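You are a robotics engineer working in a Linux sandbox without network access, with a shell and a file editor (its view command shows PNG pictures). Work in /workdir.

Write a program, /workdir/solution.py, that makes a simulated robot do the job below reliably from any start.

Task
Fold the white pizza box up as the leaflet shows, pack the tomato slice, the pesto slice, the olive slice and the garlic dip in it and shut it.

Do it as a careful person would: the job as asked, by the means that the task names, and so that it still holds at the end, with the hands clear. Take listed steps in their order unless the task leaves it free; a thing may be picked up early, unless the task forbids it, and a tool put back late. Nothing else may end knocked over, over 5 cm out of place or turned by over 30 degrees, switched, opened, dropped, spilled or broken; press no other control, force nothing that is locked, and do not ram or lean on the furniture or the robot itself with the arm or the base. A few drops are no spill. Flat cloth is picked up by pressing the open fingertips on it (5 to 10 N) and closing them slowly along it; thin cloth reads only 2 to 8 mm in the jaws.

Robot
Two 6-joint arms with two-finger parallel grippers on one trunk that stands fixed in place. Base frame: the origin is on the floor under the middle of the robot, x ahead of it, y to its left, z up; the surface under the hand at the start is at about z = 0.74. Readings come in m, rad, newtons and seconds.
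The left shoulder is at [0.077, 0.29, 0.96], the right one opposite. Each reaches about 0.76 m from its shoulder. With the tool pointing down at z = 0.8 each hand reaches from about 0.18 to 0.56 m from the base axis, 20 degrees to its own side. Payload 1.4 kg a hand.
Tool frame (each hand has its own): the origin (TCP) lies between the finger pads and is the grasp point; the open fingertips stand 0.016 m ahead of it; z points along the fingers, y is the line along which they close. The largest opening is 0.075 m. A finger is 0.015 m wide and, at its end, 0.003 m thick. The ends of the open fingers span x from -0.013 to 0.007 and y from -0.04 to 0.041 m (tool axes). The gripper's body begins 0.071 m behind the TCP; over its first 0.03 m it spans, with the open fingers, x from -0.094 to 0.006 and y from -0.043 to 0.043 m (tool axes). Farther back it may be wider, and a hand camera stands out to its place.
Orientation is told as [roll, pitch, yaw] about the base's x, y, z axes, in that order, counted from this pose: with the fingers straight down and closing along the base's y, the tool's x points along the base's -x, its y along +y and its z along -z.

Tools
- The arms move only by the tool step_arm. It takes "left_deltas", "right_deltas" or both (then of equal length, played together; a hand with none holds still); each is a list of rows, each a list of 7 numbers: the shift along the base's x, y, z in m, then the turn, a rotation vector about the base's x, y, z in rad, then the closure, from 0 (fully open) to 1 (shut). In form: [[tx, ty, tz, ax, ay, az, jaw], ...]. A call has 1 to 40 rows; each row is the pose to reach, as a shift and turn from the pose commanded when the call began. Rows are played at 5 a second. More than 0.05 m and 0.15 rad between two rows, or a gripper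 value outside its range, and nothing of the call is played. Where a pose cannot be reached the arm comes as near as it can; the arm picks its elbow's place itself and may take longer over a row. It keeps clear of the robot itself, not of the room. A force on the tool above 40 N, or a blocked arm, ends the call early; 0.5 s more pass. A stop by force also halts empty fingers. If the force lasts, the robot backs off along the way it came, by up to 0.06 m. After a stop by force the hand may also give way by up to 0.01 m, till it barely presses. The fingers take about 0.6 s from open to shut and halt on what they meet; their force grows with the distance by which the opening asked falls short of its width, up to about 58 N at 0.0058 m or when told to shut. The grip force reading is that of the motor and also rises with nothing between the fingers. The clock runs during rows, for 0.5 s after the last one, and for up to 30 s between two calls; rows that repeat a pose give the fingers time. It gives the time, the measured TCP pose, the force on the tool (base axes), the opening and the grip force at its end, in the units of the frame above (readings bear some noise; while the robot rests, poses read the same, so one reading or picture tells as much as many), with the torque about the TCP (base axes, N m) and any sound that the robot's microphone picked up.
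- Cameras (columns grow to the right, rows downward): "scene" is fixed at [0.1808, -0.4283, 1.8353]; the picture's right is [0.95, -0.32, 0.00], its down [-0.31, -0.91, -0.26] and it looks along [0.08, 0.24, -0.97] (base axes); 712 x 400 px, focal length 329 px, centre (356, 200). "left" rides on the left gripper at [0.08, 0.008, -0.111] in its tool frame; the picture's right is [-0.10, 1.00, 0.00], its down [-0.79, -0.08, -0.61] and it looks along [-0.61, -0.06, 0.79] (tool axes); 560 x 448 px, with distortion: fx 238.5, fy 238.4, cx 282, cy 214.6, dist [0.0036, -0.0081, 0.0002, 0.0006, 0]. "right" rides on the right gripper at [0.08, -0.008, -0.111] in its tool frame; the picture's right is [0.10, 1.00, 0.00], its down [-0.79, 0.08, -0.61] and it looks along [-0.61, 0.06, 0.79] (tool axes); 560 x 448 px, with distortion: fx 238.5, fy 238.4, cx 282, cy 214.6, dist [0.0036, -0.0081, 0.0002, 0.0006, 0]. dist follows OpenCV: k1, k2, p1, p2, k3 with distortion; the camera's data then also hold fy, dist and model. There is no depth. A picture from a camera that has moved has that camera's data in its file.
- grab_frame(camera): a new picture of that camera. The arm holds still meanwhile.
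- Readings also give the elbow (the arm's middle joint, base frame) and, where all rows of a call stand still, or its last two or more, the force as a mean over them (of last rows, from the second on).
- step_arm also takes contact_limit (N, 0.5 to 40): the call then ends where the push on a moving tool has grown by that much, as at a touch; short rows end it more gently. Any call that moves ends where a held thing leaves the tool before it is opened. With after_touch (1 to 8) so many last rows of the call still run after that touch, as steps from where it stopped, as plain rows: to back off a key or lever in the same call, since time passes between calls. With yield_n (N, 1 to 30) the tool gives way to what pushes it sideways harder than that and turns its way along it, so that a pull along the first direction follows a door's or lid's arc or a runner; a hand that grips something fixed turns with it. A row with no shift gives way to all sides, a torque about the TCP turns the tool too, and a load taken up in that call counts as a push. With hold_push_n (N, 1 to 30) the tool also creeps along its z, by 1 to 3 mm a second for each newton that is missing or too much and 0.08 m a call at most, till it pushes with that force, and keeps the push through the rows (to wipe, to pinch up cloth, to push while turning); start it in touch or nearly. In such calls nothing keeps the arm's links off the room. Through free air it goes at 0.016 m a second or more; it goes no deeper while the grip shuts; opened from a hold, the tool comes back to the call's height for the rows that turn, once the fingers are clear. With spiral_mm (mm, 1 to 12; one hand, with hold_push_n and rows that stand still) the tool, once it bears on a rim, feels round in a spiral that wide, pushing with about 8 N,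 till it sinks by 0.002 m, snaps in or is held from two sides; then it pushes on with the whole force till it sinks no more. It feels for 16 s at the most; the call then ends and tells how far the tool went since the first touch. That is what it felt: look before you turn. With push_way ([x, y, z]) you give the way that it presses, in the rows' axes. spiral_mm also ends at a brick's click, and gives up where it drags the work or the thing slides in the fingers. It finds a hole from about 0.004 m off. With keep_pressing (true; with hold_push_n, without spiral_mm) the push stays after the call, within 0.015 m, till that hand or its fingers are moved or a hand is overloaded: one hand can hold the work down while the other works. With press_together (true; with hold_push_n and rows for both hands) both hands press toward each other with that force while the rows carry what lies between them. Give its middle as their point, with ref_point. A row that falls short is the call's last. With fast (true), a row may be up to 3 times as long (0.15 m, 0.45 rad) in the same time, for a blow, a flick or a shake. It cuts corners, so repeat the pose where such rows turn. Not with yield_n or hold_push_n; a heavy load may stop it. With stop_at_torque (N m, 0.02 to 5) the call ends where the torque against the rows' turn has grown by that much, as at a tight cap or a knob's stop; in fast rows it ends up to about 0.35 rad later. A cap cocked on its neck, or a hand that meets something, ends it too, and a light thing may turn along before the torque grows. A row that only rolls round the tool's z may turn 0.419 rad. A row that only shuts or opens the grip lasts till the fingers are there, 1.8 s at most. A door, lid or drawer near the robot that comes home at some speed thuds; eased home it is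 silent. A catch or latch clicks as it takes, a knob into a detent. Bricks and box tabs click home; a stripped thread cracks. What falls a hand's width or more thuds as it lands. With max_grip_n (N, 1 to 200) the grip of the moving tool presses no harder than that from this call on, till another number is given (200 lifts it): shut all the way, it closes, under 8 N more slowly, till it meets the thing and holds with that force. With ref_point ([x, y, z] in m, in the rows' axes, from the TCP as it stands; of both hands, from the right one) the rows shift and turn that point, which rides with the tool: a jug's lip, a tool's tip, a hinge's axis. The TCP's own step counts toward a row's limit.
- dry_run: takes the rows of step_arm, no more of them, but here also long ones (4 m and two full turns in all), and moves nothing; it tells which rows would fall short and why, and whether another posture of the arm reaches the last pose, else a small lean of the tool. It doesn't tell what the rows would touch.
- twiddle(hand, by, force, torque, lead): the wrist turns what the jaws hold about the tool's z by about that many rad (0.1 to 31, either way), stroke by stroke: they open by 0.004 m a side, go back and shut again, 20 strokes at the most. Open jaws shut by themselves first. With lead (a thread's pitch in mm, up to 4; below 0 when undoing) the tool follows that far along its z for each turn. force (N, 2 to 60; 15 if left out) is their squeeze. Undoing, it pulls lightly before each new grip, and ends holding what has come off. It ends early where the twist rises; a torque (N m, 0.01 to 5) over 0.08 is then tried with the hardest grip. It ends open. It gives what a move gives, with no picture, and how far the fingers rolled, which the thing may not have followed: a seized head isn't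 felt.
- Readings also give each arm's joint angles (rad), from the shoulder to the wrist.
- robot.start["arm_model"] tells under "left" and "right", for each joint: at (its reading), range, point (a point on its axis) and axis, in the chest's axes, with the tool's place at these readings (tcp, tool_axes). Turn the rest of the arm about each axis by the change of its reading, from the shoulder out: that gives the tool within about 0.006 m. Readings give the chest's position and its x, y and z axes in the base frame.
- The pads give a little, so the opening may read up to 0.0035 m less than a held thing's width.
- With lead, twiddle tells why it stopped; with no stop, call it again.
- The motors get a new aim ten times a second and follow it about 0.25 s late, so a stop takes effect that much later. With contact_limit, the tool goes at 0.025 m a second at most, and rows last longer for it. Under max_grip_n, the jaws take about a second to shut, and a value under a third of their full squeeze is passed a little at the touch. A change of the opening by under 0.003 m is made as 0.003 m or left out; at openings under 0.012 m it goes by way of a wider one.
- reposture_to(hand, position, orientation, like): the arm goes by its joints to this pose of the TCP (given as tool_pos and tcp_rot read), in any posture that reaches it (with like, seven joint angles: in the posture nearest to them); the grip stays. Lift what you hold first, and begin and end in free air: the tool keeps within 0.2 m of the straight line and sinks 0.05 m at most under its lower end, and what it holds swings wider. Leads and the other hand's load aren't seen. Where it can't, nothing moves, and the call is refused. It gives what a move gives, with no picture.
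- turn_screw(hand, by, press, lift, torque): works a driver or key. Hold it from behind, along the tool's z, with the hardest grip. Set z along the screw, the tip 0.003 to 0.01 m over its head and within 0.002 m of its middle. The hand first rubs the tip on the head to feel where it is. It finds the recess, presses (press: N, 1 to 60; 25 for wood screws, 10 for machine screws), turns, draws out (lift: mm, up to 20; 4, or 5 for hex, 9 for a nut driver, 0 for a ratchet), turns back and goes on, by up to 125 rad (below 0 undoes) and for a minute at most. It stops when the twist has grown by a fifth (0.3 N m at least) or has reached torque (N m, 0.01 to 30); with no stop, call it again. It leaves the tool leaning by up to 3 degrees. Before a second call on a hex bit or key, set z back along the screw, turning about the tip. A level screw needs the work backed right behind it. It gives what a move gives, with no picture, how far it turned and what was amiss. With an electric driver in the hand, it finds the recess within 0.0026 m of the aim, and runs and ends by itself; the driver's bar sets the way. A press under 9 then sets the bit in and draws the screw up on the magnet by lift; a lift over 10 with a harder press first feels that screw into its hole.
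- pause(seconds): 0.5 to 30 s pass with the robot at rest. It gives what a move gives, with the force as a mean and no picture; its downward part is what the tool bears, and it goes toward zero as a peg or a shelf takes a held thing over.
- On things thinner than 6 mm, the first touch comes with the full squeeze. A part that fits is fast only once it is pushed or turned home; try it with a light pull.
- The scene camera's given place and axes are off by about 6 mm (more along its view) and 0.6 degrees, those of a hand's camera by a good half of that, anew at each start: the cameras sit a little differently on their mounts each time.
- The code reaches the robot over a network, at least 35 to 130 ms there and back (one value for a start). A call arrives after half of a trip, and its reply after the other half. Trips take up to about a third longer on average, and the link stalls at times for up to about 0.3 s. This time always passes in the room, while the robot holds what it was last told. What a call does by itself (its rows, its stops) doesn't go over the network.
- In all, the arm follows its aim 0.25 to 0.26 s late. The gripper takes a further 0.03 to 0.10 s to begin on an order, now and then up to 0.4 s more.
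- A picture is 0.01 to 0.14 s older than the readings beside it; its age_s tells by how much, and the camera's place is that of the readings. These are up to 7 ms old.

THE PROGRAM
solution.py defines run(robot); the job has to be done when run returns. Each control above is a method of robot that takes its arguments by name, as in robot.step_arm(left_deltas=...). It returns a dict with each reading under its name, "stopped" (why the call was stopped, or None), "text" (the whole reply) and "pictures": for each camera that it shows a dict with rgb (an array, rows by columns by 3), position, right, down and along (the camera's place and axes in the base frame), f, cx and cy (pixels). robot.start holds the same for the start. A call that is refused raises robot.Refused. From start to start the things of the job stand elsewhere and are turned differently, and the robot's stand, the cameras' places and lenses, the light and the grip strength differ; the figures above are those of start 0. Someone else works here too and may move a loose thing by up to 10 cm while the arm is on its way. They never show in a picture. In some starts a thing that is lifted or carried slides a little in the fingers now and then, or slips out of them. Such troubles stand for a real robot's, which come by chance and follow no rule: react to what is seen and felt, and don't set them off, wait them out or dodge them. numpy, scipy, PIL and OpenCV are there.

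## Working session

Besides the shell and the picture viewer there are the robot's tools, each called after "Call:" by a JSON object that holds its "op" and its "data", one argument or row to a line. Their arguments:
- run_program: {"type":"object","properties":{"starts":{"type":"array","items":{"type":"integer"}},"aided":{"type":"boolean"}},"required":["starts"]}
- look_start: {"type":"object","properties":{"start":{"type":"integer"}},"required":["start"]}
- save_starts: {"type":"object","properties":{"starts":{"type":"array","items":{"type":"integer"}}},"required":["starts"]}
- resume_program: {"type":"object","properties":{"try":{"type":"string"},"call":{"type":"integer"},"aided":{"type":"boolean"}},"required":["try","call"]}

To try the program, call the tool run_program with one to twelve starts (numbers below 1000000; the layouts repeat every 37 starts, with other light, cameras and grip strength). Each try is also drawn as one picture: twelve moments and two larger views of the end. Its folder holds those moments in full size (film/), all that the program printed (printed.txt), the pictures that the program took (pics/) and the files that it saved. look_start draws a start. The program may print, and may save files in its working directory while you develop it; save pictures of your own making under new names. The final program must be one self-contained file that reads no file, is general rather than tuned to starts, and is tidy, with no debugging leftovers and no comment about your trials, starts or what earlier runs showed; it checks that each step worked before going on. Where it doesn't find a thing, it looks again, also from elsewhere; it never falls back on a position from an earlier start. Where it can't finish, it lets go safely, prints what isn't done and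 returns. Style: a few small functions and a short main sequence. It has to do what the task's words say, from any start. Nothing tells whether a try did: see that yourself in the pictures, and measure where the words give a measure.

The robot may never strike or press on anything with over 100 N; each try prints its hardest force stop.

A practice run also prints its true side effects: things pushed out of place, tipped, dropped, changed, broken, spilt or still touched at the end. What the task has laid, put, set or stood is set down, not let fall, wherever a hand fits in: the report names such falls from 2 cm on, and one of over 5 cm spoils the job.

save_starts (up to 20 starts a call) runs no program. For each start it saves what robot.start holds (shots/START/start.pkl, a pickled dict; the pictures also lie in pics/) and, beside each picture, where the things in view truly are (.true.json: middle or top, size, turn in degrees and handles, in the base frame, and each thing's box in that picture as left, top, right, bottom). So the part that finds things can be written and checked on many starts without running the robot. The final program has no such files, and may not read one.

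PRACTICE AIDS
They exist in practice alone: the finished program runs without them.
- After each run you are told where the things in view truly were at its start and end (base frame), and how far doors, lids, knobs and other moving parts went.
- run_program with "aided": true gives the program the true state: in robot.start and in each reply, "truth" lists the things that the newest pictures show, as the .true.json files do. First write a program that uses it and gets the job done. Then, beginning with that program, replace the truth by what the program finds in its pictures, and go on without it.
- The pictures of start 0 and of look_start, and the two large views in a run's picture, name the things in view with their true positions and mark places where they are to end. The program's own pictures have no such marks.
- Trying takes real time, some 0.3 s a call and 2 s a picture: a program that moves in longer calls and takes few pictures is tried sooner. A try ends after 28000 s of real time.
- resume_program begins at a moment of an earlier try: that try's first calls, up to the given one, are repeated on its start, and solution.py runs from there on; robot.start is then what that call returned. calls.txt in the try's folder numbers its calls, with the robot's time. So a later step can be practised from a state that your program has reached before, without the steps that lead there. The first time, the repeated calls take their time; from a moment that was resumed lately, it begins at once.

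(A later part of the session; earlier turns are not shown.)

```bash
cd /workdir && sed -n 420,900p solution.py
```

```text
    def loosen(self, shift, twist):
        self.cover[PLACE, PLACE] += np.diag([shift, shift, twist]) ** 2

    def camera(self, name, picture, state):
        """True place and axes of the camera that took a picture."""
        eye, axes = told_pose(picture)
        error, slack = state[MOUNT[name]], state[SLACK]
        if name == "scene":
            return eye + error[:3], spin(error[3:]) @ axes
        offset, facing = self.mount[name]
        rot = axes @ facing.T
        pos, rot = true_pose(name, joints(name, eye - rot @ offset, rot)[0], state[FAULT[name]])
        return pos + rot @ (offset + error[:3]) + slack[:3], spin(slack[3:]) @ rot @ spin(error[3:]) @ facing

    def correct(self, state, table, misses, weights):
        """The state and covariance that agree best with the belief and with these measurements."""
        gain = np.linalg.solve(np.eye(66) + self.cover @ (table.T * weights) @ table, self.cover)
        return self.state + gain @ (table.T * weights) @ (misses + table @ (state - self.state)), (gain + gain.T) / 2

    def learn_mount(self, hand, picture):
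        """Finds how the hand's camera sits, from where the open fingertips show."""
        offset, facing = self.mount[hand]
        light = picture["rgb"].max(2).astype(np.float32)

        def outlines(state):
            error = state[MOUNT[hand]]
            return np.array([project(picture, offset + error[:3], spin(error[3:]) @ facing, FINGER * (1, s, 1))
                             for s in (1, -1)])

        misses = []
        for outline in outlines(self.state):
            x, y = np.round(outline[2]).astype(int) - (16, 8)
            shape = cv2.fillPoly(np.ones((256, 256), np.float32), [np.int32((outline - (x, y) + 0.5) * 8)], 0)
            window = light[y - 25:y + 57, x - 25:x + 57]
            match = cv2.matchTemplate(np.minimum(window, 0.5 * (np.median(window) + window.min())),
                                      cv2.resize(shape, (32, 32), interpolation=cv2.INTER_AREA), cv2.TM_CCOEFF_NORMED)
            v, u = np.add(np.unravel_index(match[1:-1, 1:-1].argmax(), (49, 49)), 1)
            if match[v, u] < 0.8:
                return
            misses += [u - 25 + peak(*match[v, u - 1:u + 2]), v - 25 + peak(*match[v - 1:v + 2, u])]
        table = slopes(lambda state: outlines(state)[:, 2].ravel(), self.state, np.r_[MOUNT[hand]])
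        self.state[:], self.cover = self.correct(self.state, table, np.array(misses), np.full(4, 1.0))

    def clear_view(self, name, picture):
        """Mask of the picture without its border and without the open gripper."""
        clear = np.zeros(picture["rgb"].shape[:2], np.uint8)
        clear[4:-4, 4:-4] = 1
        if name in HANDS:
            offset, facing = self.mount[name]
            finger = np.vstack([FINGER, (-94, 45, -54), (5, 45, -71), (5, 64, -63)])
            body = np.array([(x, y, z) for x in (-94, 8) for y in (-47, 47) for z in (-69, -120)])
            for part in (finger, finger * (1, -1, 1), body):
                pixels = project(picture, offset + self.state[MOUNT[name]][:3], facing, part)
                hull = cv2.convexHull(np.int32(np.clip(pixels, -2000, 2000)))
                cv2.polylines(cv2.fillConvexPoly(clear, hull, 0), [hull], True, 0, 9)
        return clear

    def prepare(self, name, picture):
        return dict(picture, clear=self.clear_view(name, picture),
                    smooth=cv2.GaussianBlur(picture["rgb"].astype(np.float32), (0, 0), 0.7))

    def edges(self, shot, eye, axes, state):
        """The card's edges that should show: their numbers, places, pixels, and outward normals in the picture."""
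        origins, frames = panel_frames(state[PLACE], state[ANGLES])
        frame = frames[EDGE_PANEL]
        points = origins[EDGE_PANEL] + np.einsum("nij,nj->ni", frame, EDGE_POINT)
        out, face, sight = np.einsum("nij,nj->ni", frame, EDGE_OUT), frame[:, :, 2], unit(eye - points)
        facing, partner = np.sum(sight * face, 1), np.sum(sight * frames[EDGE_PARTNER, :, 2], 1)
        points = points + face * np.sign(facing)[:, None] * CARD / 2
        pixels = project(shot, eye, axes, points)
        normals = unit(project(shot, eye, axes, points + np.cross(face, out)) - pixels)[:, ::-1] * (1, -1)
        normals *= np.sign(np.sum(normals * (project(shot, eye, axes, points + out) - pixels), 1))[:, None]
        shown = ((map_coordinates(shot["clear"], pixels.T[::-1], order=0) > 0) & ((points - eye) @ axes[:, 2] > 40)
                 & (abs(facing) > 0.15) & ((EDGE_PARTNER < 0) | (facing * partner < 0)))
        shown[shown] = ~hidden((points - 2 * out)[shown], eye, origins, frames)
        return np.flatnonzero(shown), points[shown], pixels[shown], normals[shown], origins, frames

    def settle(self, name, shot, state, reaches, ignored=()):
        """Draws the model's edges onto those in the picture."""
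        def pose(guess):
            place, axes = self.camera(name, shot, guess)
            return np.r_[place, between(first, axes)]

        first = self.camera(name, shot, state)[1]
        camera_slopes = slopes(pose, state, np.r_[SLACK, MOUNT[name], FAULT.get(name, slice(0, 0))])
        for reach in reaches:
            eye, axes = self.camera(name, shot, state)
            numbers, points, pixels, normals, origins, frames = self.edges(shot, eye, axes, state)
            misses, found = find_edges(shot["smooth"], pixels, normals, reach)
            carried = CARRIES[EDGE_PANEL[numbers]]
            found &= ~carried[:, list(ignored)].any(1)
            pull = np.stack([np.sum((project(shot, eye, axes, points + 0.1 * e) - pixels) * normals, 1) * 10
                             for e in (X, Y, Z)], 1)
            table = -np.c_[pull, np.cross(points - eye, pull)] @ camera_slopes
            table[:, PLACE] = np.c_[pull[:, :2], np.radians(np.cross(points - origins[0], pull)[:, 2])]
            for i, panel in list(enumerate(PANELS.values()))[1:]:
                moment = np.cross(points - origins[i] - frames[i] @ [*panel.hinge, 0], pull)
                table[:, ANGLES.start + i] = np.radians(moment @ frames[i] @ np.cross([*panel.out, 0], Z)) * carried[:, i]
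            start = state
            for scale in np.maximum(reach / np.array([2, 3, 5, 7]), 0.6):
                left = misses - table @ (state - start)
                state, cover = self.correct(state, table, left, found / (1 + (left / scale) ** 2) ** 1.5 / (2.5 * scale) ** 2)
        return state, cover, found & (abs(left) < 1.2)

    def agreement(self, name, shot, state):
        """How many of the model's edge points the picture bears out."""
        _, _, pixels, normals, _, _ = self.edges(shot, *self.camera(name, shot, state), state)
        misses, found = find_edges(shot["smooth"], pixels, normals, 4)
        return np.sum(found * np.exp(-misses ** 2 / 8) - 0.2)

    def search(self, name, shots, states, indices):
        """The values of these angles that the pictures bear out best, also far from what was expected."""
        expected, spread = self.state[indices], np.diag(self.cover)[indices] ** 0.5

        def merit(angles):
            states[:, indices] = angles
            surprise = np.minimum(((angles - expected) / spread) ** 2, 9).sum()
            return sum(self.agreement(name, *pair) for pair in zip(shots, states)) - surprise

        def climbed(angles):
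            for index in np.tile(indices, min(len(indices), 2)):
                angles = max((np.where(indices == index, angle, angles) for angle in np.arange(-10, 121, 2.5)), key=merit)
            return angles
        return max(map(climbed, (expected, 0 * expected)[:len(indices)]), key=merit, default=expected)

    def refine(self, name, shots, slack):
        """Updates the belief from pictures of one camera; tells of each edge point in view whether it was met."""
        unsure, met = np.flatnonzero(np.diag(self.cover)[ANGLES] > 4 ** 2), []
        self.new_slack(slack)
        states = np.array([self.settle(name, shot, self.state, REACHES, unsure)[0] for shot in shots])
        indices = ANGLES.start + unsure
        self.state[indices] = states[:, indices] = self.search(name, shots, states, indices)
        for shot, state in zip(shots, states):
            self.new_slack(slack)
            self.state[:], self.cover, found = self.settle(name, shot, state, (5, 3, 2))
            met += list(found)
        return np.array(met + [False])

    def seek(self, name, shots, slack):
        """Tries places all round the box's old one, and takes that which the pictures bear out best."""
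        old, unsure = self.state[:2].copy(), np.flatnonzero(np.diag(self.cover)[ANGLES] > 4 ** 2)
        self.loosen(15, 4)
        self.new_slack(slack)

        def settled(shift):
            self.state[:2] = old + shift
            state = self.settle(name, shots[0], self.state, REACHES, unsure)[0]
            return sum(self.agreement(name, shot, state) for shot in shots), *state[PLACE]
        self.state[PLACE] = max(settled(shift) for shift in np.mgrid[-100:101:25, -100:101:25].reshape(2, -1).T
                                if np.hypot(*shift) < 115)[1:]

    def fit(self, name, pictures, slack=1.2):
        """Updates the belief, also where the box has been moved; False if the pictures do not show it."""
        shots = [self.prepare(name, picture) for picture in pictures]
        if self.load is not None:
            hull = cv2.convexHull(np.int32(project(shots[0], *self.camera(name, shots[0], self.state), self.load)))
            cv2.polylines(cv2.fillConvexPoly(shots[0]["clear"], hull, 0), [hull], True, 0, 60)
        before = self.state.copy(), self.cover.copy()
        met = self.refine(name, shots, slack)
        if met.mean() < 0.38:
            unmoved = (self.state.copy(), self.cover) if met.mean() > 0.25 else before
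            self.state[:], self.cover = before[0], before[1].copy()
            self.seek(name, shots, slack)
            moved = self.refine(name, shots, slack)
            if moved.mean() > 0.38 and moved.sum() > max(1.4 * met.sum(), 45):
                return True
            self.state[:], self.cover = unmoved
        return met.mean() > 0.25

    def new_slack(self, slack):
        self.state[SLACK], self.cover[SLACK], self.cover[:, SLACK] = 0, 0, 0
        self.cover[SLACK, SLACK] = np.diag([slack] * 3 + [0.005] * 3) ** 2

    def telling(self, lens, eye, axes, names):
        """For each named crease and some wrong angles of it: how many edge points a picture would show elsewhere."""
        numbers, points, pixels, normals, origins, frames = self.edges(lens, eye, axes, self.state)
        rays = points + 3 * np.einsum("nij,nj->ni", frames[EDGE_PANEL[numbers]], EDGE_OUT[numbers]) - eye
        worth = 1 - 0.7 * hidden(eye + rays * (TABLE - eye[2]) / rays[:, 2:], eye, origins, frames)
        counts = []
        for name in names:
            origin, frame = origins[NAMES.index(name)], frames[NAMES.index(name)]
            pivot, axis = origin + frame @ [*PANELS[name].hinge, 0], frame @ np.cross([*PANELS[name].out, 0], Z)
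            for off in (-25, -7, 7, 25):
                moved = project(lens, eye, axes, pivot + (points - pivot) @ turn(axis, -off)) - pixels
                counts.append(np.minimum(np.sum(moved * normals, 1) ** 2 / 25, 1) @ (worth * CARRIES[EDGE_PANEL[numbers], NAMES.index(name)]))
        return np.array(counts + [worth @ (abs(normals[:, k]) > 0.7) / 3 for k in (0, 1)])


def top_view(shot, eye, axes, corner, size, cell, height=TABLE):
    """A picture laid onto a level plane (rows along x, columns along y), and where it has something to show."""
    grid = np.stack([*np.mgrid[:size[0], :size[1]] * cell + np.reshape(corner, (2, 1, 1)), np.full(size, height)], -1)
    pixels = project(shot, eye, axes, grid).astype(np.float32)
    shown = (cv2.remap(shot["clear"], pixels, None, cv2.INTER_NEAREST) > 0) & ((grid - eye) @ axes[:, 2] > 40)
    return cv2.remap(shot["smooth"], pixels, None, cv2.INTER_LINEAR), shown


def stencil(shapes, yaw, half, cell):
    """Flat shapes turned by yaw, drawn about the middle of a square top view."""
    mask = np.zeros((2 * half + 1, 2 * half + 1), np.uint8)
    for corners in shapes:
        cells = (corners @ turn(Z, yaw)[:2, :2].T / cell + half)[:, ::-1]
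        cv2.fillPoly(mask, [np.int32(np.round(cells * 16))], 1, shift=4)
    return mask.astype(np.float32)


def find_blank(shot, eye, axes):
    """How well the flat blank is matched in a picture (up to 2), and its place."""
    corner, cell = np.array([0, -900]), 6
    view, inside = top_view(shot, eye, axes, corner, (160, 260), cell)
    warm = (view[..., 0] - view[..., 2]) / (view[..., 0] + 20)
    card = inside & (warm < 0.22) & (view[..., 2] > 0.55 * np.percentile(view[..., 2][inside], 97))
    look = np.float32(card) - (inside & (warm > 0.28))
    best = (-1, None)
    for yaw in range(-60, 61, 3):
        shape = cv2.dilate(stencil([p.corners for p in PANELS.values()], yaw, 72, cell), None)
        rim = cv2.dilate(shape, None, iterations=4) - shape
        shape = cv2.erode(shape, None)
        score = cv2.filter2D(look, -1, shape / shape.sum() - rim / rim.sum(), borderType=cv2.BORDER_CONSTANT)
        spot = np.unravel_index(score.argmax(), score.shape)
        best = max(best, (score[spot], (*(corner + np.multiply(spot, cell)), yaw)), key=lambda found: found[0])
    return best


DIP = "garlic dip"
SLICES = {"tomato slice": (23, 60), "pesto slice": (-95, -38), "olive slice": (-36, -8)}     # hues, from the wood's
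FOODS = [*SLICES, DIP]
HEIGHT = dict(zip(FOODS, (18, 18, 18, 22)))
CELL = 1.5                                                                                   # of the top views of food


def outline(name, grown=0):
    """Corners of a piece of food; a slice lies along its own y axis."""
    if name == DIP:
        return (25.5 + grown) * np.c_[cos(np.arange(0, 360, 15)), sin(np.arange(0, 360, 15))]
    return np.array(whole([(25 + grown, 57.5 + grown), (25 + grown, -57.5 - grown)]))


def colours(rgb):
    """Hue (0 is yellow, 90 red) and saturation."""
    red, green, blue = np.moveaxis(np.log(rgb + 4), -1, 0)
    return np.degrees(np.arctan2(red - green, green - blue)), np.hypot(red - green, green - blue)


def ramp(values, middle, width):
    return np.clip((values - middle) / width + 0.5, 0, 1)


def best_match(scores, yaws):
    """Score, place in the top view and yaw at which scores(yaw) is highest."""
    found = []
    for yaw in yaws:
        score = scores(yaw)
        i, j = np.add(np.unravel_index(score[1:-1, 1:-1].argmax(), np.subtract(score.shape, 2)), 1)
        found.append((score[i, j], (i + peak(*score[i - 1:i + 2, j])) * CELL, (j + peak(*score[i, j - 1:j + 2])) * CELL, yaw))
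    return max(found)


def band_mean(look, inside, outside, yaw):
    """The mean of a top view over the band between two outlines, set at each of its places."""
    weights = cv2.GaussianBlur(np.subtract(*(stencil([shape], yaw, 55, CELL) for shape in (outside, inside))), (0, 0), 1)
    return cv2.filter2D(np.float32(look), -1, weights / weights.sum(), borderType=cv2.BORDER_CONSTANT)


def match_dip(view, shown):
    """Finds the dip by the print on its lid: a green ring, a green word and a red one."""
    red, green, _ = np.moveaxis(np.log(view + 4), -1, 0)
    look = np.pad(np.dstack([red - green, green / 3]), ((16, 16), (16, 16), (0, 0)))
    grid = np.mgrid[-16:17, -16:17] * CELL
    white = band_mean((colours(view)[1] < 0.35) & shown, outline(DIP, -25), outline(DIP, -2), 0)

    def scores(yaw):
        u, v = np.tensordot(turn(Z, yaw)[:2, :2], grid, 1)
        greens = np.exp(-(np.hypot(u, v) - 21.7) ** 2 / 4) + ramp(-abs(u), -16, 3) * ramp(-abs(v + 5), -3, 4)
        reds = 1.3 * ramp(-abs(u), -9.5, 3) * ramp(-abs(v - 6.5), -4, 4)
        lid = np.float32(np.dstack([reds - 0.4 * greens, -(reds + 0.7 * greens) / 3]))
        match = cv2.matchTemplate(look, lid, cv2.TM_CCOEFF_NORMED, mask=np.float32(np.hypot(u, v) < 23.5))
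        return np.nan_to_num(match, posinf=0) * (abs(match) < 1) * ramp(white, 0.55, 0.3)
    return best_match(scores, range(0, 360, 15))


def match_slice(name, view, shown, wood, eye):
    """Finds a slice by the hue of its sauce; the eye's place is counted from the top view's corner."""
    hue, rich = colours(view)
    look = ramp(hue - wood, SLICES[name][0], 8) * (1 - ramp(hue - wood, SLICES[name][1], 6))
    look = np.float32(look * ramp(rich, 0.25, 0.12) * ramp(view.max(2), 50, 20) * shown)
    if name == "olive slice":
        rim, sink = -1, HEIGHT[name] / eye[2]            # its sides may look like its top
    else:
        rim, sink = -2.5, 0                              # the sauce has a crust round it, and cheese on it
        look = cv2.morphologyEx(look, cv2.MORPH_CLOSE, np.uint8(stencil([outline(DIP, -15)], 0, 8, CELL)))

    def scores(yaw, below=0, sink=0):
        around = [cv2.convexHull(np.float32([*top, *(top + (below - top) * sink)]))[:, 0]
                  for top in (outline(name, rim + 1), outline(name, rim + 9))]
        return band_mean(look, outline(name, rim - 12), outline(name, rim), yaw) - band_mean(look, *around, yaw)

    _, x, y, yaw = best_match(scores, range(0, 180, 6))
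    below = (eye[:2] - (x, y)) @ turn(Z, yaw)[:2, :2]
    return best_match(lambda yaw: scores(yaw, below, sink), yaw + np.arange(-5, 6))


def find_food(name, shot, eye, axes, middle, reach, level=0):
    """How well (up to 1) a piece of food is matched within reach of middle, and its place (x, y, yaw)."""
    corner = np.subtract(middle[:2], reach + 70)
    view, shown = top_view(shot, eye, axes, corner, (int(2 * (reach + 70) / CELL),) * 2, CELL, TABLE + level + HEIGHT[name])
    hues, richness = colours(shot["smooth"][::4, ::4])
    wood = np.median(np.r_[hues[(richness > 0.3) & (abs(hues - 35) < 11)], 35])
    score, x, y, yaw = match_dip(view, shown) if name == DIP else match_slice(name, view, shown, wood, eye - (*corner, TABLE + level))
    return score, np.r_[corner + (x, y), yaw]


# ---------------------------------------------------------------- working at the box

REST = {"left": Aim(np.array([290.0, 330, 940]), DOWN), "right": Aim(np.array([290.0, -400, 940]), DOWN)}


def facing(heading, lean=(0, 0, 0)):
    """Tool orientation: the camera looks toward heading, the hand leans along the vector lean (degrees long)."""
    return spin(np.radians(np.cross(Z, lean))) @ turn(Z, heading) @ DOWN


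def other(hand):
    return HANDS[hand == "left"]


def bearing(hand, target):
    return np.degrees(np.arctan2(*(target - SHOULDER[hand])[1::-1]))


class Job:
    """The robot's two arms, and what is known of the box and of the food."""

    def __init__(self, robot):
        self.robot, self.sight, self.foods, self.packed = robot, Sight(robot), {}, set()
        self.arms = {hand: Arm(robot, hand, self.sight.state[FAULT[hand]]) for hand in HANDS}
        reply = robot.pause(seconds=0.5)
        for hand, arm in self.arms.items():
            arm.reply, arm.ordered = reply, read_pose(reply, hand)
            picture = self.grab(hand)
            (eye, axes), (pos, rot) = told_pose(picture), arm.ordered
            self.sight.mount[hand] = rot.T @ (eye - pos), rot.T @ axes
            self.sight.lens[hand] = dict(picture, clear=self.sight.clear_view(hand, picture))

    def grab(self, camera):
        return self.robot.grab_frame(camera=camera)["pictures"][camera]

    @property
    def place(self):
        return self.sight.state[PLACE].copy()

    @property
    def yaw(self):
        return self.sight.state[2]

    def way(self, x, y, z=0):
        """A direction of the box frame in the base frame."""
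        return turn(Z, self.yaw) @ (x, y, z)

    def at(self, x, y, z=0):
        """A point of the box frame in the base frame."""
        return np.r_[self.sight.state[:2], TABLE] + self.way(x, y, z)

    def panel(self, name, angles={}):
        """Origin and axes of a panel's flat coordinates, were these creases at these angles."""
        origins, frames = panel_frames(self.place, [angles.get(other, self.sight.angle(other)) for other in NAMES])
        return origins[NAMES.index(name)], frames[NAMES.index(name)]

    def snap(self, hand, aim):
        self.travel(hand, aim)
        return self.grab(hand)

    def views(self, hand, target):
        """Aims in reach and in free air from which the hand's camera sees target."""
        aims = [view_of(target, bearing(hand, target) + swing, pitch, side, distance) for swing in (-90, -45, 0, 45, 90)
                for pitch in (-15, 5, 25, 45) for side in (-30, 0, 30) for distance in (250, 310)]
        aims = [aim for aim in aims if self.arms[hand].margin([aim]) > 0.12 and self.room([aim]) > 45]
        if not aims:
            raise Failed(f"the {hand} hand gets no view of {np.round(target)}")
        return aims

    def look(self, hand, names=()):
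        """Updates the belief from the two views with a free way there and back that tell most about the named creases."""
        origins, frames = panel_frames(self.sight.state[PLACE], self.sight.state[ANGLES])
        target = np.mean([origins[i] + frames[i] @ [*PANELS[NAMES[i]].corners.mean(0), 0]
                          for i in map(NAMES.index, names or ["floor"])], 0)
        aims = self.views(hand, target)
        told = np.array([self.sight.telling(self.sight.lens[hand], aim.point, aim.rot @ self.sight.mount[hand][1], names)
                         for aim in aims])
        for _ in range(3):
            known, pictures = 0, []
            for _ in range(2):
                ranks = np.argsort(np.sum(1 / (known + told + 2), 1))
                best = next((i for i in ranks if all(self.way_to(hand, aims[i], start)[1] for start in (None, REST[hand]))), ranks[0])
                known = known + told[best]
                told[[np.linalg.norm(aim.point - aims[best].point) < 90 for aim in aims]] = 0
                pictures.append(self.snap(hand, aims[best]))
            if self.sight.fit(hand, pictures):
                return
        raise Failed("the box is not to be seen")

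    def approach(self, hand, aim):
        """Travels to an aim close over the box, and sees there by how much the fingertips are off."""
        arm, picture, expected = self.arms[hand], self.snap(hand, aim), self.place
        if not self.sight.fit(hand, [picture], slack=4) or np.hypot(*(self.place - expected)[:2]) > 18:
            raise Failed("the box has been moved")
        slack, eye = self.sight.state[SLACK], self.sight.camera(hand, picture, self.sight.state)[0]
        arm.trim = slack[:3] + np.cross(slack[3:], arm.where()[0] - eye)

    def way_to(self, hand, aim, start=None):
        """The lowest way to an aim that is well clear of the box, else the clearest; and whether it leaves room."""
        arm = self.arms[hand]
        arm.trim = np.zeros(3)
        here = start or Aim(*arm.where(), arm.ordered_gap)
        tip = aim.point + aim.rot @ np.subtract(here.at, aim.at)
        there = aim._replace(point=tip, at=here.at, push=here.push)

        def room(way):
            poses = [links(hand, arm.order_for(here)[0])[:2]]
            for stop in way:
                poses += arm.poses_to(poses[-1], arm.order_for(stop)[0], 180)
            poses = [true_pose(hand, joints(hand, *pose)[0], arm.fault) for pose in poses]
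            return self.room([Aim(*pose, max(here.gap, aim.gap), (0, 0, 0)) for pose in poses])

        def raised(stop, height, ahead=0):
            return stop._replace(point=np.maximum(stop.point, (ahead, -np.inf, TABLE + height)))

        ways = [[there]] + [[raised(here, height), raised(there, height), there] for height in (100, 150, 220, 260, 300)]
        ways += [[raised(here, height), raised(here, height, ahead), raised(there, height, ahead), raised(there, height), there]
                 for height in (100, 150, 220) for ahead in (320, 370)]
        ways = [way for way in ways if arm.margin(way) > 0] or ways[:1]
        enough = min(25, self.room([here]) - 2, self.room([there]) - 2)
        way = next((way for way in ways if room(way) >= enough), None) or max(ways, key=room)
        return way, room(way) >= min(enough, 15)

    def travel(self, hand, aim):
        """Brings the hand through free air to an aim."""
        arm, way = self.arms[hand], self.way_to(hand, aim)[0]
        arm.move(way, wait=0.2)
        if np.linalg.norm(arm.miss(way[-1])) > 3:
            arm.ordered = read_pose(arm.reply, hand)
            arm.move(way[-1:], wait=0.2)

    def room(self, aims, besides=()):
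        """Least distance of the hand, beyond its fingertips, from the table and from the box's panels."""
        points = np.vstack([hand_at(aim) for aim in aims])
        frames = zip(PANELS.items(), *panel_frames(self.sight.state[PLACE], self.sight.state[ANGLES]))
        plate = np.maximum(points[:, 0] - PLATE_FRONT + 15, PLATE_BOTTOM - points[:, 2]).min()
        return min(points[:, 2].min() - TABLE, plate, *(distance_to(points, panel, origin, frame).min()
                                                        for (name, panel), origin, frame in frames if name not in besides))

    def apart(self, hand, aims, partner=None):
        """Least distance between an arm at these aims and the other arm, as it stands or at the aim partner."""
        second = self.arms[other(hand)]
        q = second.order_for(partner)[2] if partner else joints(second.hand, *read_pose(second.reply, second.hand))[0]
        centres, radii = arm_balls(second.hand, q, partner.gap if partner else second.gap)
        balls = [arm_balls(hand, self.arms[hand].order_for(aim)[2], aim.gap) for aim in aims]
        return min((cdist(centres, points) - radii[:, None] - sizes).min() for points, sizes in balls)

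    def rest(self, hand):
        if np.linalg.norm(self.arms[hand].where()[0] - REST[hand].point) > 15:
            self.travel(hand, REST[hand])

    def let_go(self, hand):
        """Opens a hand that is down at the work, and lifts it off."""
        arm = self.arms[hand]
        point, rot = arm.where()
        arm.ordered, gap = read_pose(arm.reply, hand), min(OPEN, arm.gap + 20)
        ways = [[Aim(point, rot, gap)] * 4 + [Aim(point + way, rot, gap)] for way in (70 * Z, -70 * rot[:, 2], 20 * Z, 0)]
        if point[2] < TABLE + 110:
            arm.move(max(ways, key=lambda way: min(arm.margin(way), 0)), speed=80)

    def withdraw(self):
        for step in (self.let_go, self.rest):
            for hand in HANDS:
                with suppress(Failed):
                    step(hand)


def reachable(job, hand, target, rots, path):
    """The first of the orientations, leant toward the shoulder as need be, that keeps path(rot) well in reach."""
    inward = unit((SHOULDER[hand] - target) * (1, 1, 0))
```

```bash
cd /workdir && sed -n 900,1300p solution.py
```

```text
    inward = unit((SHOULDER[hand] - target) * (1, 1, 0))
    rots = [spin(np.radians(lean) * np.cross(Z, inward)) @ rot for lean in range(0, 41, 5) for rot in rots]
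    return max(rots, key=lambda rot: min(job.arms[hand].margin(path(rot)), 0.12))


def view_of(target, heading, pitch, side, distance):
    """An aim from which a hand's camera sees target in the clear part of its picture."""
    rot = facing(heading, turn(Z, heading) @ (-pitch, side, 0))
    return Aim(target - distance * rot @ unit(np.array([-0.3, 0, 1])), rot, at=(80, 0, -111))


def calibrate(job):
    """Finds the blank, then learns the faults of each arm from several views of it."""
    picture = job.grab("scene")
    score, job.sight.state[PLACE] = find_blank(job.sight.prepare("scene", picture), *told_pose(picture))
    job.sight.fit("scene", [picture])
    job.rest("left")
    for hand, spots in (("right", ((0, 60), (0, -120))), ("left", ((0, 150), (0, 100)))):
        arm, seen = job.arms[hand], 0
        for i, (swing, pitch, side) in enumerate(((0, 10, 0), (75, 0, 20), (-75, 10, -20), (0, 40, 0), (75, 25, -20), (-75, 30, 20))):
            target = job.at(*spots[i % 2])
            ahead = bearing(hand, target)
            for lean in range(0, 60, 10):
                aim = view_of(target, ahead + swing, pitch, 0, 270)
                tilt = turn(turn(Z, ahead) @ Y, -lean) @ turn(turn(Z, ahead) @ X, side)
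                aim = aim._replace(point=target + tilt @ (aim.point - target), rot=tilt @ aim.rot)
                if arm.margin([aim]) > 0.15 and (aim.point + aim.rot @ (-80, 0, 127))[2] > TABLE + 60:
                    picture = job.snap(hand, aim)
                    job.sight.fit(hand, [picture])
                    if seen < 3:
                        job.sight.learn_mount(hand, picture)
                    seen += 1
                    break
        job.rest(hand)


# ---------------------------------------------------------------- creasing a panel that lies on the table

def pinch_gap(anchor, length, fold, lean):
    """Opening at which the outer finger touches a panel, with the inner fingertip `anchor` inside the crease."""
    if fold - lean > 90:
        return ((anchor - 2) * sin(fold) + 1.5 + 1.5 * cos(fold)) / sin(fold - lean)
    return (anchor - 2) * cos(lean) + length * cos(fold - lean) + 1.5 * sin(fold - lean) - 1.5


def pinch_aims(name, grasp, place):
    """Gives a function that makes the aims of a pinch across a crease of the box at this place."""
    along, sense, tilt = grasp
    out = turn(Z, place[2]) @ [*PANELS[name].out, 0]
    crease = np.cross(Z, out)
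    point = [*place[:2], TABLE + CARD] + turn(Z, place[2]) @ [*PANELS[name].hinge, 0] + crease * along
    upright = turn(out, tilt) @ np.array([sense * crease, sense * out, -Z]).T

    def aim(anchor, lean, gap, height=0.0, press=0.0, squeeze=0.0):
        return Aim(point - out * anchor + Z * height, turn(crease, -lean) @ upright, max(0, gap - squeeze),
                   (-6 * np.sign(upright[2, 0].round(2)), -sense * (gap / 2 + 2), TIP), -press * (Z + out * 0.25 * (squeeze > 0)))
    return aim


def best_pinch(job, name, path, spots, tilts=range(-30, 31, 10), later=lambda grasp: []):
    """The pinch that best keeps the aims path(aim) clear of the box, and these and later(grasp) in reach."""
    def rate(grasp):
        aims = path(pinch_aims(name, grasp, job.place))
        return job.arms["right"].margin(aims + later(grasp)), job.room(aims[1:], (name, "inner wall"))

    def cost(grasp):
        margin, room = rate(grasp)
        return abs(grasp[2]) / 300 + abs(grasp[0]) / 1000 - min(margin, 0.2) - min(room, 6) / 20 + 10 * (margin < 0.02)

    return min(((along, sense, tilt) for along in spots for sense in (1, -1) for tilt in tilts), key=cost)


def land(arm, aim, press):
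    """Sets the fingertips down and presses; aim(height, press) makes the aims. Gives the height at which they rest."""
    arm.move([aim(4, 0), aim(-1, 0), aim(-1, 2), aim(-1, 6)], speed=90)
    level = arm.miss(aim(0, 6))[2]
    arm.move([aim(level, share * press) for share in (0.5, 0.7, 0.85, 1)])
    return level


def nudge(job, name, length, fold, bend):
    """Holds the card down with the inner finger, and rolls the panel up with the outer one, by bend at most."""
    arm = job.arms["right"]
    anchor, rise = min(length, 71 - length * cos(fold)), length * sin(fold)
    start, roll, press = (-2, 30, 20) if fold < 7 else (0, 38, 19) if fold < 18 else (0, 37, 18)
    steep, gap = fold > 34, pinch_gap(anchor, length, fold, start)
    wide = min(OPEN, gap + 9)
    grasp = best_pinch(job, name, lambda aim: [aim(anchor, 0, OPEN, 80), aim(anchor, start, wide, 0, press),
                                               aim(anchor, roll, 55, 0, press), aim(anchor, roll, 15 if steep else 55, 0, press)],
                       (-50, -25, 0, 25, 50) if "side" in name else (-25, 0, 20))
    job.approach("right", pinch_aims(name, grasp, job.place)(anchor, start, OPEN, rise + 20))
    aim = pinch_aims(name, grasp, job.place)
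    level = land(arm, lambda height, push: aim(anchor, start, wide, height, push), press)
    if fold < 7:
        inner = np.array(aim(anchor, start, wide).at)
        start += np.degrees((arm.where(inner)[0][2] - arm.where(inner * (1, -1, 1))[0][2] - 2.6) / wide)
        arm.move([aim(anchor, start, wide, level, press)])
    arm.move([aim(anchor, start, 71 if wide > 71 else gap, level, press)]
             + [aim(anchor, start, gap, level, press, 8 if fold < 7 else 5)] * 3, grip=13)
    inside, path = anchor + (arm.gap - gap) * (not steep), []
    for lean in np.arange(roll, start + 1, -4)[::-1]:
        top = min(bend, lean + np.degrees(np.arcsin(min(1, (inside * sin(lean) + rise) / length))))
        gap = pinch_gap(inside, length, top, lean)
        path.append(aim(anchor, lean, gap, level, press, 8 - 3 * lean / roll if fold < 7 else 2 + 2 * lean / roll * (not steep)))
    if steep:
        top = min(bend, roll + np.degrees(np.arccos((2.3 - inside) * cos(roll) / length)))
        path += [aim(anchor, roll, width, level, press, 2) for width in np.arange(pinch_gap(inside - 2, length, top, roll), gap, 3.2)[::-1]]
    held = arm.move(path, wait=9 if steep else 5 * (fold >= 7), grip=20 if steep else 13)
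    if held:
        arm.move([aim(anchor, lean, gap, level, push) for lean, gap, push in
                  np.linspace((roll, arm.gap + 3, press), (roll / 2, max(arm.gap + 12, 55), 6), 7)])
    point, rot = arm.where()
    arm.move([Aim(point + 5 * Z, rot, min(OPEN, arm.gap + 8)), Aim(point + 25 * Z, rot), aim(anchor, 0, OPEN, 70)])
    return min(0.72 * top - 12, 86)


def crease(job, name, length, bend, goal):
    """Works on a crease till it stays at goal or beyond."""
    seen = "inner wall" if name == "wall top" else name
    for _ in range(14):
        fold = job.sight.angle(seen)
        if fold > goal:
            return
        job.sight.expect(seen, nudge(job, name, length, fold, bend + 5 * (fold > bend / 2)), 12)
        for other_name, panel in PANELS.items():
            if name in (other_name, panel.parent) and other_name != seen and (name != seen or job.sight.angle(seen) > 70):
                job.sight.expect(other_name, -8 if name == seen else 3, 3.9)
        job.sight.loosen(10, 3)
        job.look("right", [seen])
    raise Failed(f"the {name} does not stay up")


def take_wall(job, name, spots, tilts=range(-30, 31, 10), later=lambda grasp: []):
    """Shuts the right hand on an upright panel, leaning so as not to bend it inward. Gives the grasp."""
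    arm = job.arms["right"]
    grasp = best_pinch(job, name, lambda aim: [aim(20, 0, 40, 75), aim(20, 0, 40, 20)], spots, tilts, later)
    job.approach("right", pinch_aims(name, grasp, job.place)(37, 0, OPEN, 70))
    aim = pinch_aims(name, grasp, job.place)
    arm.move([aim(20, 0, 36, 60), aim(20, 0, 36, 15), aim(2, -2.5, 0, 15)], speed=120, wait=1.6, grip=50)
    if not 0.3 < arm.gap < 8:
        let_wall_go(job, name, grasp)
        raise Failed(f"the fingers missed the {name}")
    return grasp


def let_wall_go(job, name, grasp):
    aim = pinch_aims(name, grasp, job.place)
    job.arms["right"].move([aim(17, 0, 30, 15)] * 3 + [aim(17, 0, 30, 70)], speed=120)


def shift(job, goal):
    """Takes the box by its far side and slides it to goal, turning it early on the way."""
    for _ in range(4):
        if np.hypot(*(goal - job.place)[:2]) < 12 and abs(goal[2] - job.yaw) < 3.5:
            return
        grasp = take_wall(job, "far side", (-30, 0, 30),
                          later=lambda grasp: [pinch_aims("far side", grasp, goal)(20, 0, 40, height) for height in (20, 75)])
        places = job.place + (goal - job.place) * np.minimum(np.outer(np.linspace(0, 1, 7), (1, 1, 2)), 1)
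        job.arms["right"].move([pinch_aims("far side", grasp, place)(2, -2.5, 0, 15.5) for place in places], speed=80, wait=0.4)
        job.sight.state[PLACE] = goal
        let_wall_go(job, "far side", grasp)
        job.sight.loosen(6, 3)
        job.look("right", ["far side"])
    raise Failed("the box does not come to its place")


def drag(job):
    """Slides the blank under two fingertips to where the right hand reaches round both its sides."""
    arm = job.arms["right"]
    for _ in range(5):
        step = np.r_[np.clip(job.place[:2], (392, -370), (402, -160)) - job.place[:2], 0]
        if abs(step[0]) < 24 and abs(step[1]) < 45:
            return
        spot = job.at(0, 0, CARD)

        def aim(rot, share, height, press=0):
            return Aim(spot + share * step + height * Z, rot, push=press * (0.55 * (share > 0) * unit(step) - Z))

        rot = reachable(job, "right", spot, [facing(bearing("right", spot))], lambda rot: [aim(rot, 0, 70), aim(rot, 0, 0, 14)])
        job.approach("right", aim(rot, 0, 70))
        level = land(arm, lambda height, press: aim(rot, 0, height, press), 14)
        arm.move([aim(rot, share, level, 14) for share in np.linspace(0.1, 1, 6)], speed=60, wait=0.2)
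        arm.move([aim(rot, 1, 2), aim(rot, 1, 20)], speed=60)
        job.sight.state[PLACE] += step
        job.sight.loosen(15, 4)
        job.look("right")
    raise Failed("the blank does not slide")


# ---------------------------------------------------------------- one hand holds the box, the other folds

SHUT_TIP = np.array([(x, s * y, z) for xs, y, z in (((-6, 6), 3, TIP), ((-20, 6), 7, 0)) for x in xs for s in (1, -1)])
HEEL = np.array([-93, 0, -64.7])             # the corner of the gripper's body that lies behind the fingers
ROLL = ["front wall", "wall top", "inner wall"]


def side_of(hand):
    return 1 if hand == "left" else -1


def hold(job, hand, y, z=CARD, press=20, lean=22):
    """Presses the box onto the table with the shut fingertips, leaning away from the other hand. Gives the way out."""
    def aim(height, push, rot):
        return Aim(job.at(0, y, z + height), rot, 4, push=-push * Z)

    rot = reachable(job, hand, job.at(0, y), [facing(job.yaw, job.way(0, lean * side_of(hand)))],
                    lambda rot: [aim(0, press, rot), aim(85, 0, rot)])
    job.approach(hand, aim(85, 0, rot)._replace(gap=OPEN))
    job.arms[hand].move([aim(85, 0, rot)] * 3)
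    level = land(job.arms[hand], lambda height, push: aim(height, push, rot), press)
    return [aim(level, press / 2, rot), aim(level + 3, 0, rot), aim(80, 0, rot)]


def sweep(job, name, spot, rot, angles, force):
    """Aims that lower the shut fingertips behind a panel and push it, at a spot on it, through these angles."""
    def aim(angle, push=0, height=0):
        origin, frame = job.panel(name, {name: angle})
        normal = frame[:, 2]
        reach = ((SHUT_TIP - (0, 0, TIP)) @ rot.T @ normal).max()
        return Aim(origin + frame @ (*spot, -CARD / 2) - reach * normal + height * Z, rot, 0, push=push * normal)

    return [aim(angles[0] - 14, height=38), aim(angles[0] - 14)] + [aim(angle, force) for angle in angles]


def fold_ear(job, hand, name, bend):
    """Sweeps an ear round its crease and holds it bent."""
    arm, spot = job.arms[hand], np.sign(PANELS[name].hinge) * (125, 137)

    def path(rot):
        return sweep(job, name, spot, rot, np.linspace(job.sight.angle(name), bend, 16), 1.5)

    rots = [facing(job.yaw - side_of(hand) * 90, job.way(x, 30 * side_of(hand))) for x in (0, 10)]
    first = path(reachable(job, hand, path(DOWN)[0].point, rots, path))[0]
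    job.approach(hand, first._replace(point=first.point + 8 * Z, gap=OPEN))
    bending = path(first.rot)
    arm.move(bending[:1] * 3 + bending[1:], speed=100, wait=9)
    arm.move(sweep(job, name, spot, first.rot, np.linspace(85, bend, 6), 0)[::-1], speed=100)
    job.sight.expect(name, 0.6 * bend, 8)


def fold_front_ear(job, side):
    """The right hand holds a side wall upright, the left one folds its ear in."""
    wall, ear, sign = side + " side", side + " front ear", 1 if side == "far" else -1
    for _ in range(3):
        grasp = take_wall(job, wall, [-65 * sign], [30 * sign])
        job.sight.expect(wall, 90, 2)
        fold_ear(job, "left", ear, 146)
        job.rest("left")
        let_wall_go(job, wall, grasp)
        job.sight.expect(wall, 88, 3)
        job.sight.loosen(5, 2)
        job.look("right", [ear])
        if job.sight.angle(ear) > 76:
            return
    raise Failed(f"the {ear} does not stay in")


def fold_back_ears(job):
    """The left hand holds the floor down, the right one folds the ears in; one that stuck out would jam the back wall."""
    names = [side + " back ear" for side in ("far", "near")]
    for bend, enough in ((149, 88.5), (154, 88), (158, 80)):
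        job.rest("right")
        leave = hold(job, "left", 35)
        for name in names:
            if job.sight.angle(name) <= 88.5:
                fold_ear(job, "right", name, bend)
        job.arms["left"].move(leave)
        job.rest("left")
        job.sight.loosen(4, 2)
        job.look("right", names)
        if min(map(job.sight.angle, names)) > enough:
            return
    raise Failed("the back ears do not stay in")


def roll_aim(job, x, tilt, wall, top, inner, radius, lean, push, spare):
    """The inner fingertip pushes on the inner wall; the outer one stands off the front wall by spare."""
    origin, frame = job.panel("inner wall", dict(zip(ROLL, (wall, top, inner))))
    point, forward = origin + frame @ (x, 156.5 + radius, -CARD / 2 - 1.5), job.way(0, 1)
    gap = np.clip(((job.at(0, 98 + 53 * cos(wall) + spare) - point) @ forward - 1.5) / cos(lean), 0, OPEN)
    force = push * frame[:, 2]
    if spare <= 0 and wall > 89:
        force = force * Z - 3 * forward
    return Aim(point, turn(forward, tilt) @ facing(job.yaw, lean * forward), gap, (-3, -gap / 2 - 1.5, TIP), force)


def roll_over(job):
    """Lifts the front wall by its free end and rolls that over the ears."""
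    arm, (wall, top, inner) = job.arms["left"], map(job.sight.angle, ROLL)
    keys = [(-55, 20, 90, 25, 75, 37, 22, 7, 2), (-58, 23, 90, 30, 115, 36, 6, 7, 0), (-58, 23, 90, 55, 120, 34, 0, 0, -1)]
    if wall + top + inner < 60:
        keys = [(0, 0, wall + 8, top, inner + 5, 42, 43, 2, -30), (-20, 3, 45, top + 8, inner + 12, 38, 40, 4, -20),
                (-45, 12, 90, 20, inner + 30, 37, 30, 5, 10)] + keys
        edge, rot = 96.5 + 53 * cos(wall) + 57.5 * cos(wall + top + inner), roll_aim(job, *keys[0]).rot
        job.approach("left", Aim(job.at(0, edge + 25, 75), rot))
        scoop = [Aim(job.at(0, edge + out, z), rot, 0) for out, z in ((25, 60),) * 3 + ((22, 5), (10, 4), (-3, 5))]
    else:
        keys = [(-45, 12, 90, 22, 62, 37, 36, 6, 0)] + keys
        scoop = [Aim(job.at(-45, y, z), roll_aim(job, *keys[0]).rot, OPEN, (-3, OPEN / 2 + 1.5, TIP), job.way(0, -push))
                 for y, z, push in ((158, 75, 0), (152, 22, 0), (125, 28, 4), (108, 33, 7), (100, 33, 8))]
        job.approach("left", scoop[0])
        scoop.append(roll_aim(job, *keys[0])._replace(push=job.way(0, -6, -5)))
    rolling = [roll_aim(job, *key) for a, b in zip(keys, keys[1:]) for key in np.linspace(a, b, 7)[1:]]
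    if not (arm.move(scoop, speed=100) and arm.move(rolling, speed=70, grip=25)):
        raise Failed("the left hand is held up")


def press_tabs(job):
    """The fingers draw the inner wall over the slots; then the gripper's heel presses on it till both tabs click home."""
    arm = job.arms["left"]

    def heel(push, gap, height=0):
        aims = [Aim(job.at(55, 92.5, 58 + height), facing(job.yaw, job.way(lean, 0)), gap, HEEL, -push * Z) for lean in range(26, 18, -1)]
        return max(aims, key=lambda aim: min(arm.margin([aim._replace(push=-29 * Z), aim._replace(push=0 * Z)]), 0.03))

    for _ in range(10):
        arm.move([heel(0, 0, 4), heel(0, 0, 12)], speed=20, wait=0.6, grip=58)
        for push, grip in ((8, 25), (28, 25), (28, 10), (28, 4), (31, 4)) * int(arm.gap < 10.5):
            if not arm.clicks:
                arm.move([heel(push, 0)], speed=40, wait=1, grip=grip)
        if arm.clicks:
            arm.move([heel(28, 11)], wait=1.6)
        if arm.clicks or arm.gap > 45:
            break
        wider = arm.gap + 5
        arm.move([heel(0, wider, 12)] * 2 + [heel(0, wider, 3)], speed=60, wait=0.2)
    gap, away = (25, job.at(-55, 92, 75)) if arm.clicks else (60, job.at(-55, 77, 100))
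    arm.move([heel(10 * bool(arm.clicks), arm.gap + 2)] + [heel(0, gap, 5)] * 3 + [Aim(away, facing(job.yaw), gap)], speed=100)


def roll_front(job):
    """The right hand holds the floor down, the left one rolls the front wall over and locks it."""
    if sum(map(job.sight.angle, ROLL)) > 250:
        return
    job.rest("left")
    leave = hold(job, "right", -40, press=24)
    job.arms["left"].clicks = 0
    try:
        roll_over(job)
        press_tabs(job)
    except Failed:
        job.let_go("left")
    job.arms["right"].move(leave)
    locked = job.arms["left"].clicks > 0
    for name, angle in zip(ROLL, (90, 88, 92) if locked else (55, 28, 72)):
        job.sight.expect(name, angle, 2 if locked else 10)
    job.rest("left")
    job.sight.loosen(4, 2)
    job.look("right", ROLL)
    if sum(map(job.sight.angle, ROLL)) < 250:
        raise Failed("the front wall's tabs do not lock")


def raise_lid(job):
    """Takes the lid by its flap and swings it up together with the back wall."""
    def aim(grasp, angle, gap=0, out=0):
        held, hinge, pivot = pinch_aims("flap", grasp, job.place)(2, 0, gap, 15), job.way(-1, 0), job.at(0, -96.5, CARD / 2)
        rot = turn(hinge, min(angle * 0.8, 42)) @ held.rot
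        return Aim(pivot + turn(hinge, angle) @ (held.point - pivot) - out * rot[:, 2], rot, gap, (held.at[0], 0, TIP))

    arm = job.arms["right"]
    job.rest("right")
    leave = hold(job, "left", 35)
    grasp = take_wall(job, "flap", (-20, 0, 20), later=lambda grasp: [aim(grasp, 90), aim(grasp, 45, 40, 50)])
    arm.move([aim(grasp, angle) for angle in np.linspace(0, 88, 13)], speed=120, wait=1)
    arm.move([aim(grasp, angle) for angle in np.linspace(88, 45, 6)] + [aim(grasp, 45, 40)] * 3 + [aim(grasp, 45, 40, 50)], speed=120)
    job.arms["left"].move(leave)
    for name, angle, spread in (("back wall", 25, 10), ("lid", 0, 3.9), ("flap", 80, 3.9)):
        job.sight.expect(name, angle, spread)
    job.rest("left")
    job.sight.loosen(4, 2)
    job.look("right", ["back wall", "lid"])
    if job.sight.angle("back wall") < 10:
        raise Failed("the lid does not stay raised")


def lid_aim(job, wall, lid, radius, lean, off, push=1.5):
    """The shut fingertips stand off the lid's outer face, with back wall and lid at these angles."""
    origin, frame = job.panel("lid", {"back wall": wall, "lid": lid})
    return Aim(origin + frame @ (0, -149.5 - radius, -off), facing(job.yaw, job.way(-15, -lean)), 0, push=push * frame[:, 2])


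def swing_path(job):
    """Aims that bring the right fingers behind the lid and push it over till it is half shut."""
    wall, lid = job.sight.angle("back wall"), job.sight.angle("lid")
    radius = 165 if lid < 20 else 125
    keys = [(wall, lid, radius, 35, 10), (90, min(lid, 45), radius, 30, 5), (90, 45, min(radius, 140), 21, 2.5)]
    return [lid_aim(job, wall, lid, out, 35, 35, 0) for out in (215, radius)] + [
        lid_aim(job, *key) for a, b in zip(keys, keys[1:]) for key in np.linspace(a, b, 9)[1:]]


def lower_lid(job, angles):
    """Pushes the lid down through these angles, a little at a time; False if it is held up."""
    arm, aims = job.arms["right"], [lid_aim(job, 90, lid, 175 - 0.8 * lid, 21, 2.5) for lid in angles]
    return all(arm.move([aim], speed=80) and arm.miss(aim)[2] < 10 for aim in aims)


def tuck_flap(job, held, pause, gap):
    """While the lid pauses, the left fingers on the front wall rise and spread to lever the flap in; False if it jams."""
    lever = held._replace(rot=turn(job.way(1, 0), 19) @ held.rot, gap=gap, at=(0, (gap - held.gap) / 2, TIP), push=-12 * Z)
    tucked = (lower_lid(job, range(53, pause + 1, 3)) and job.arms["left"].move([lever], speed=80)
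```

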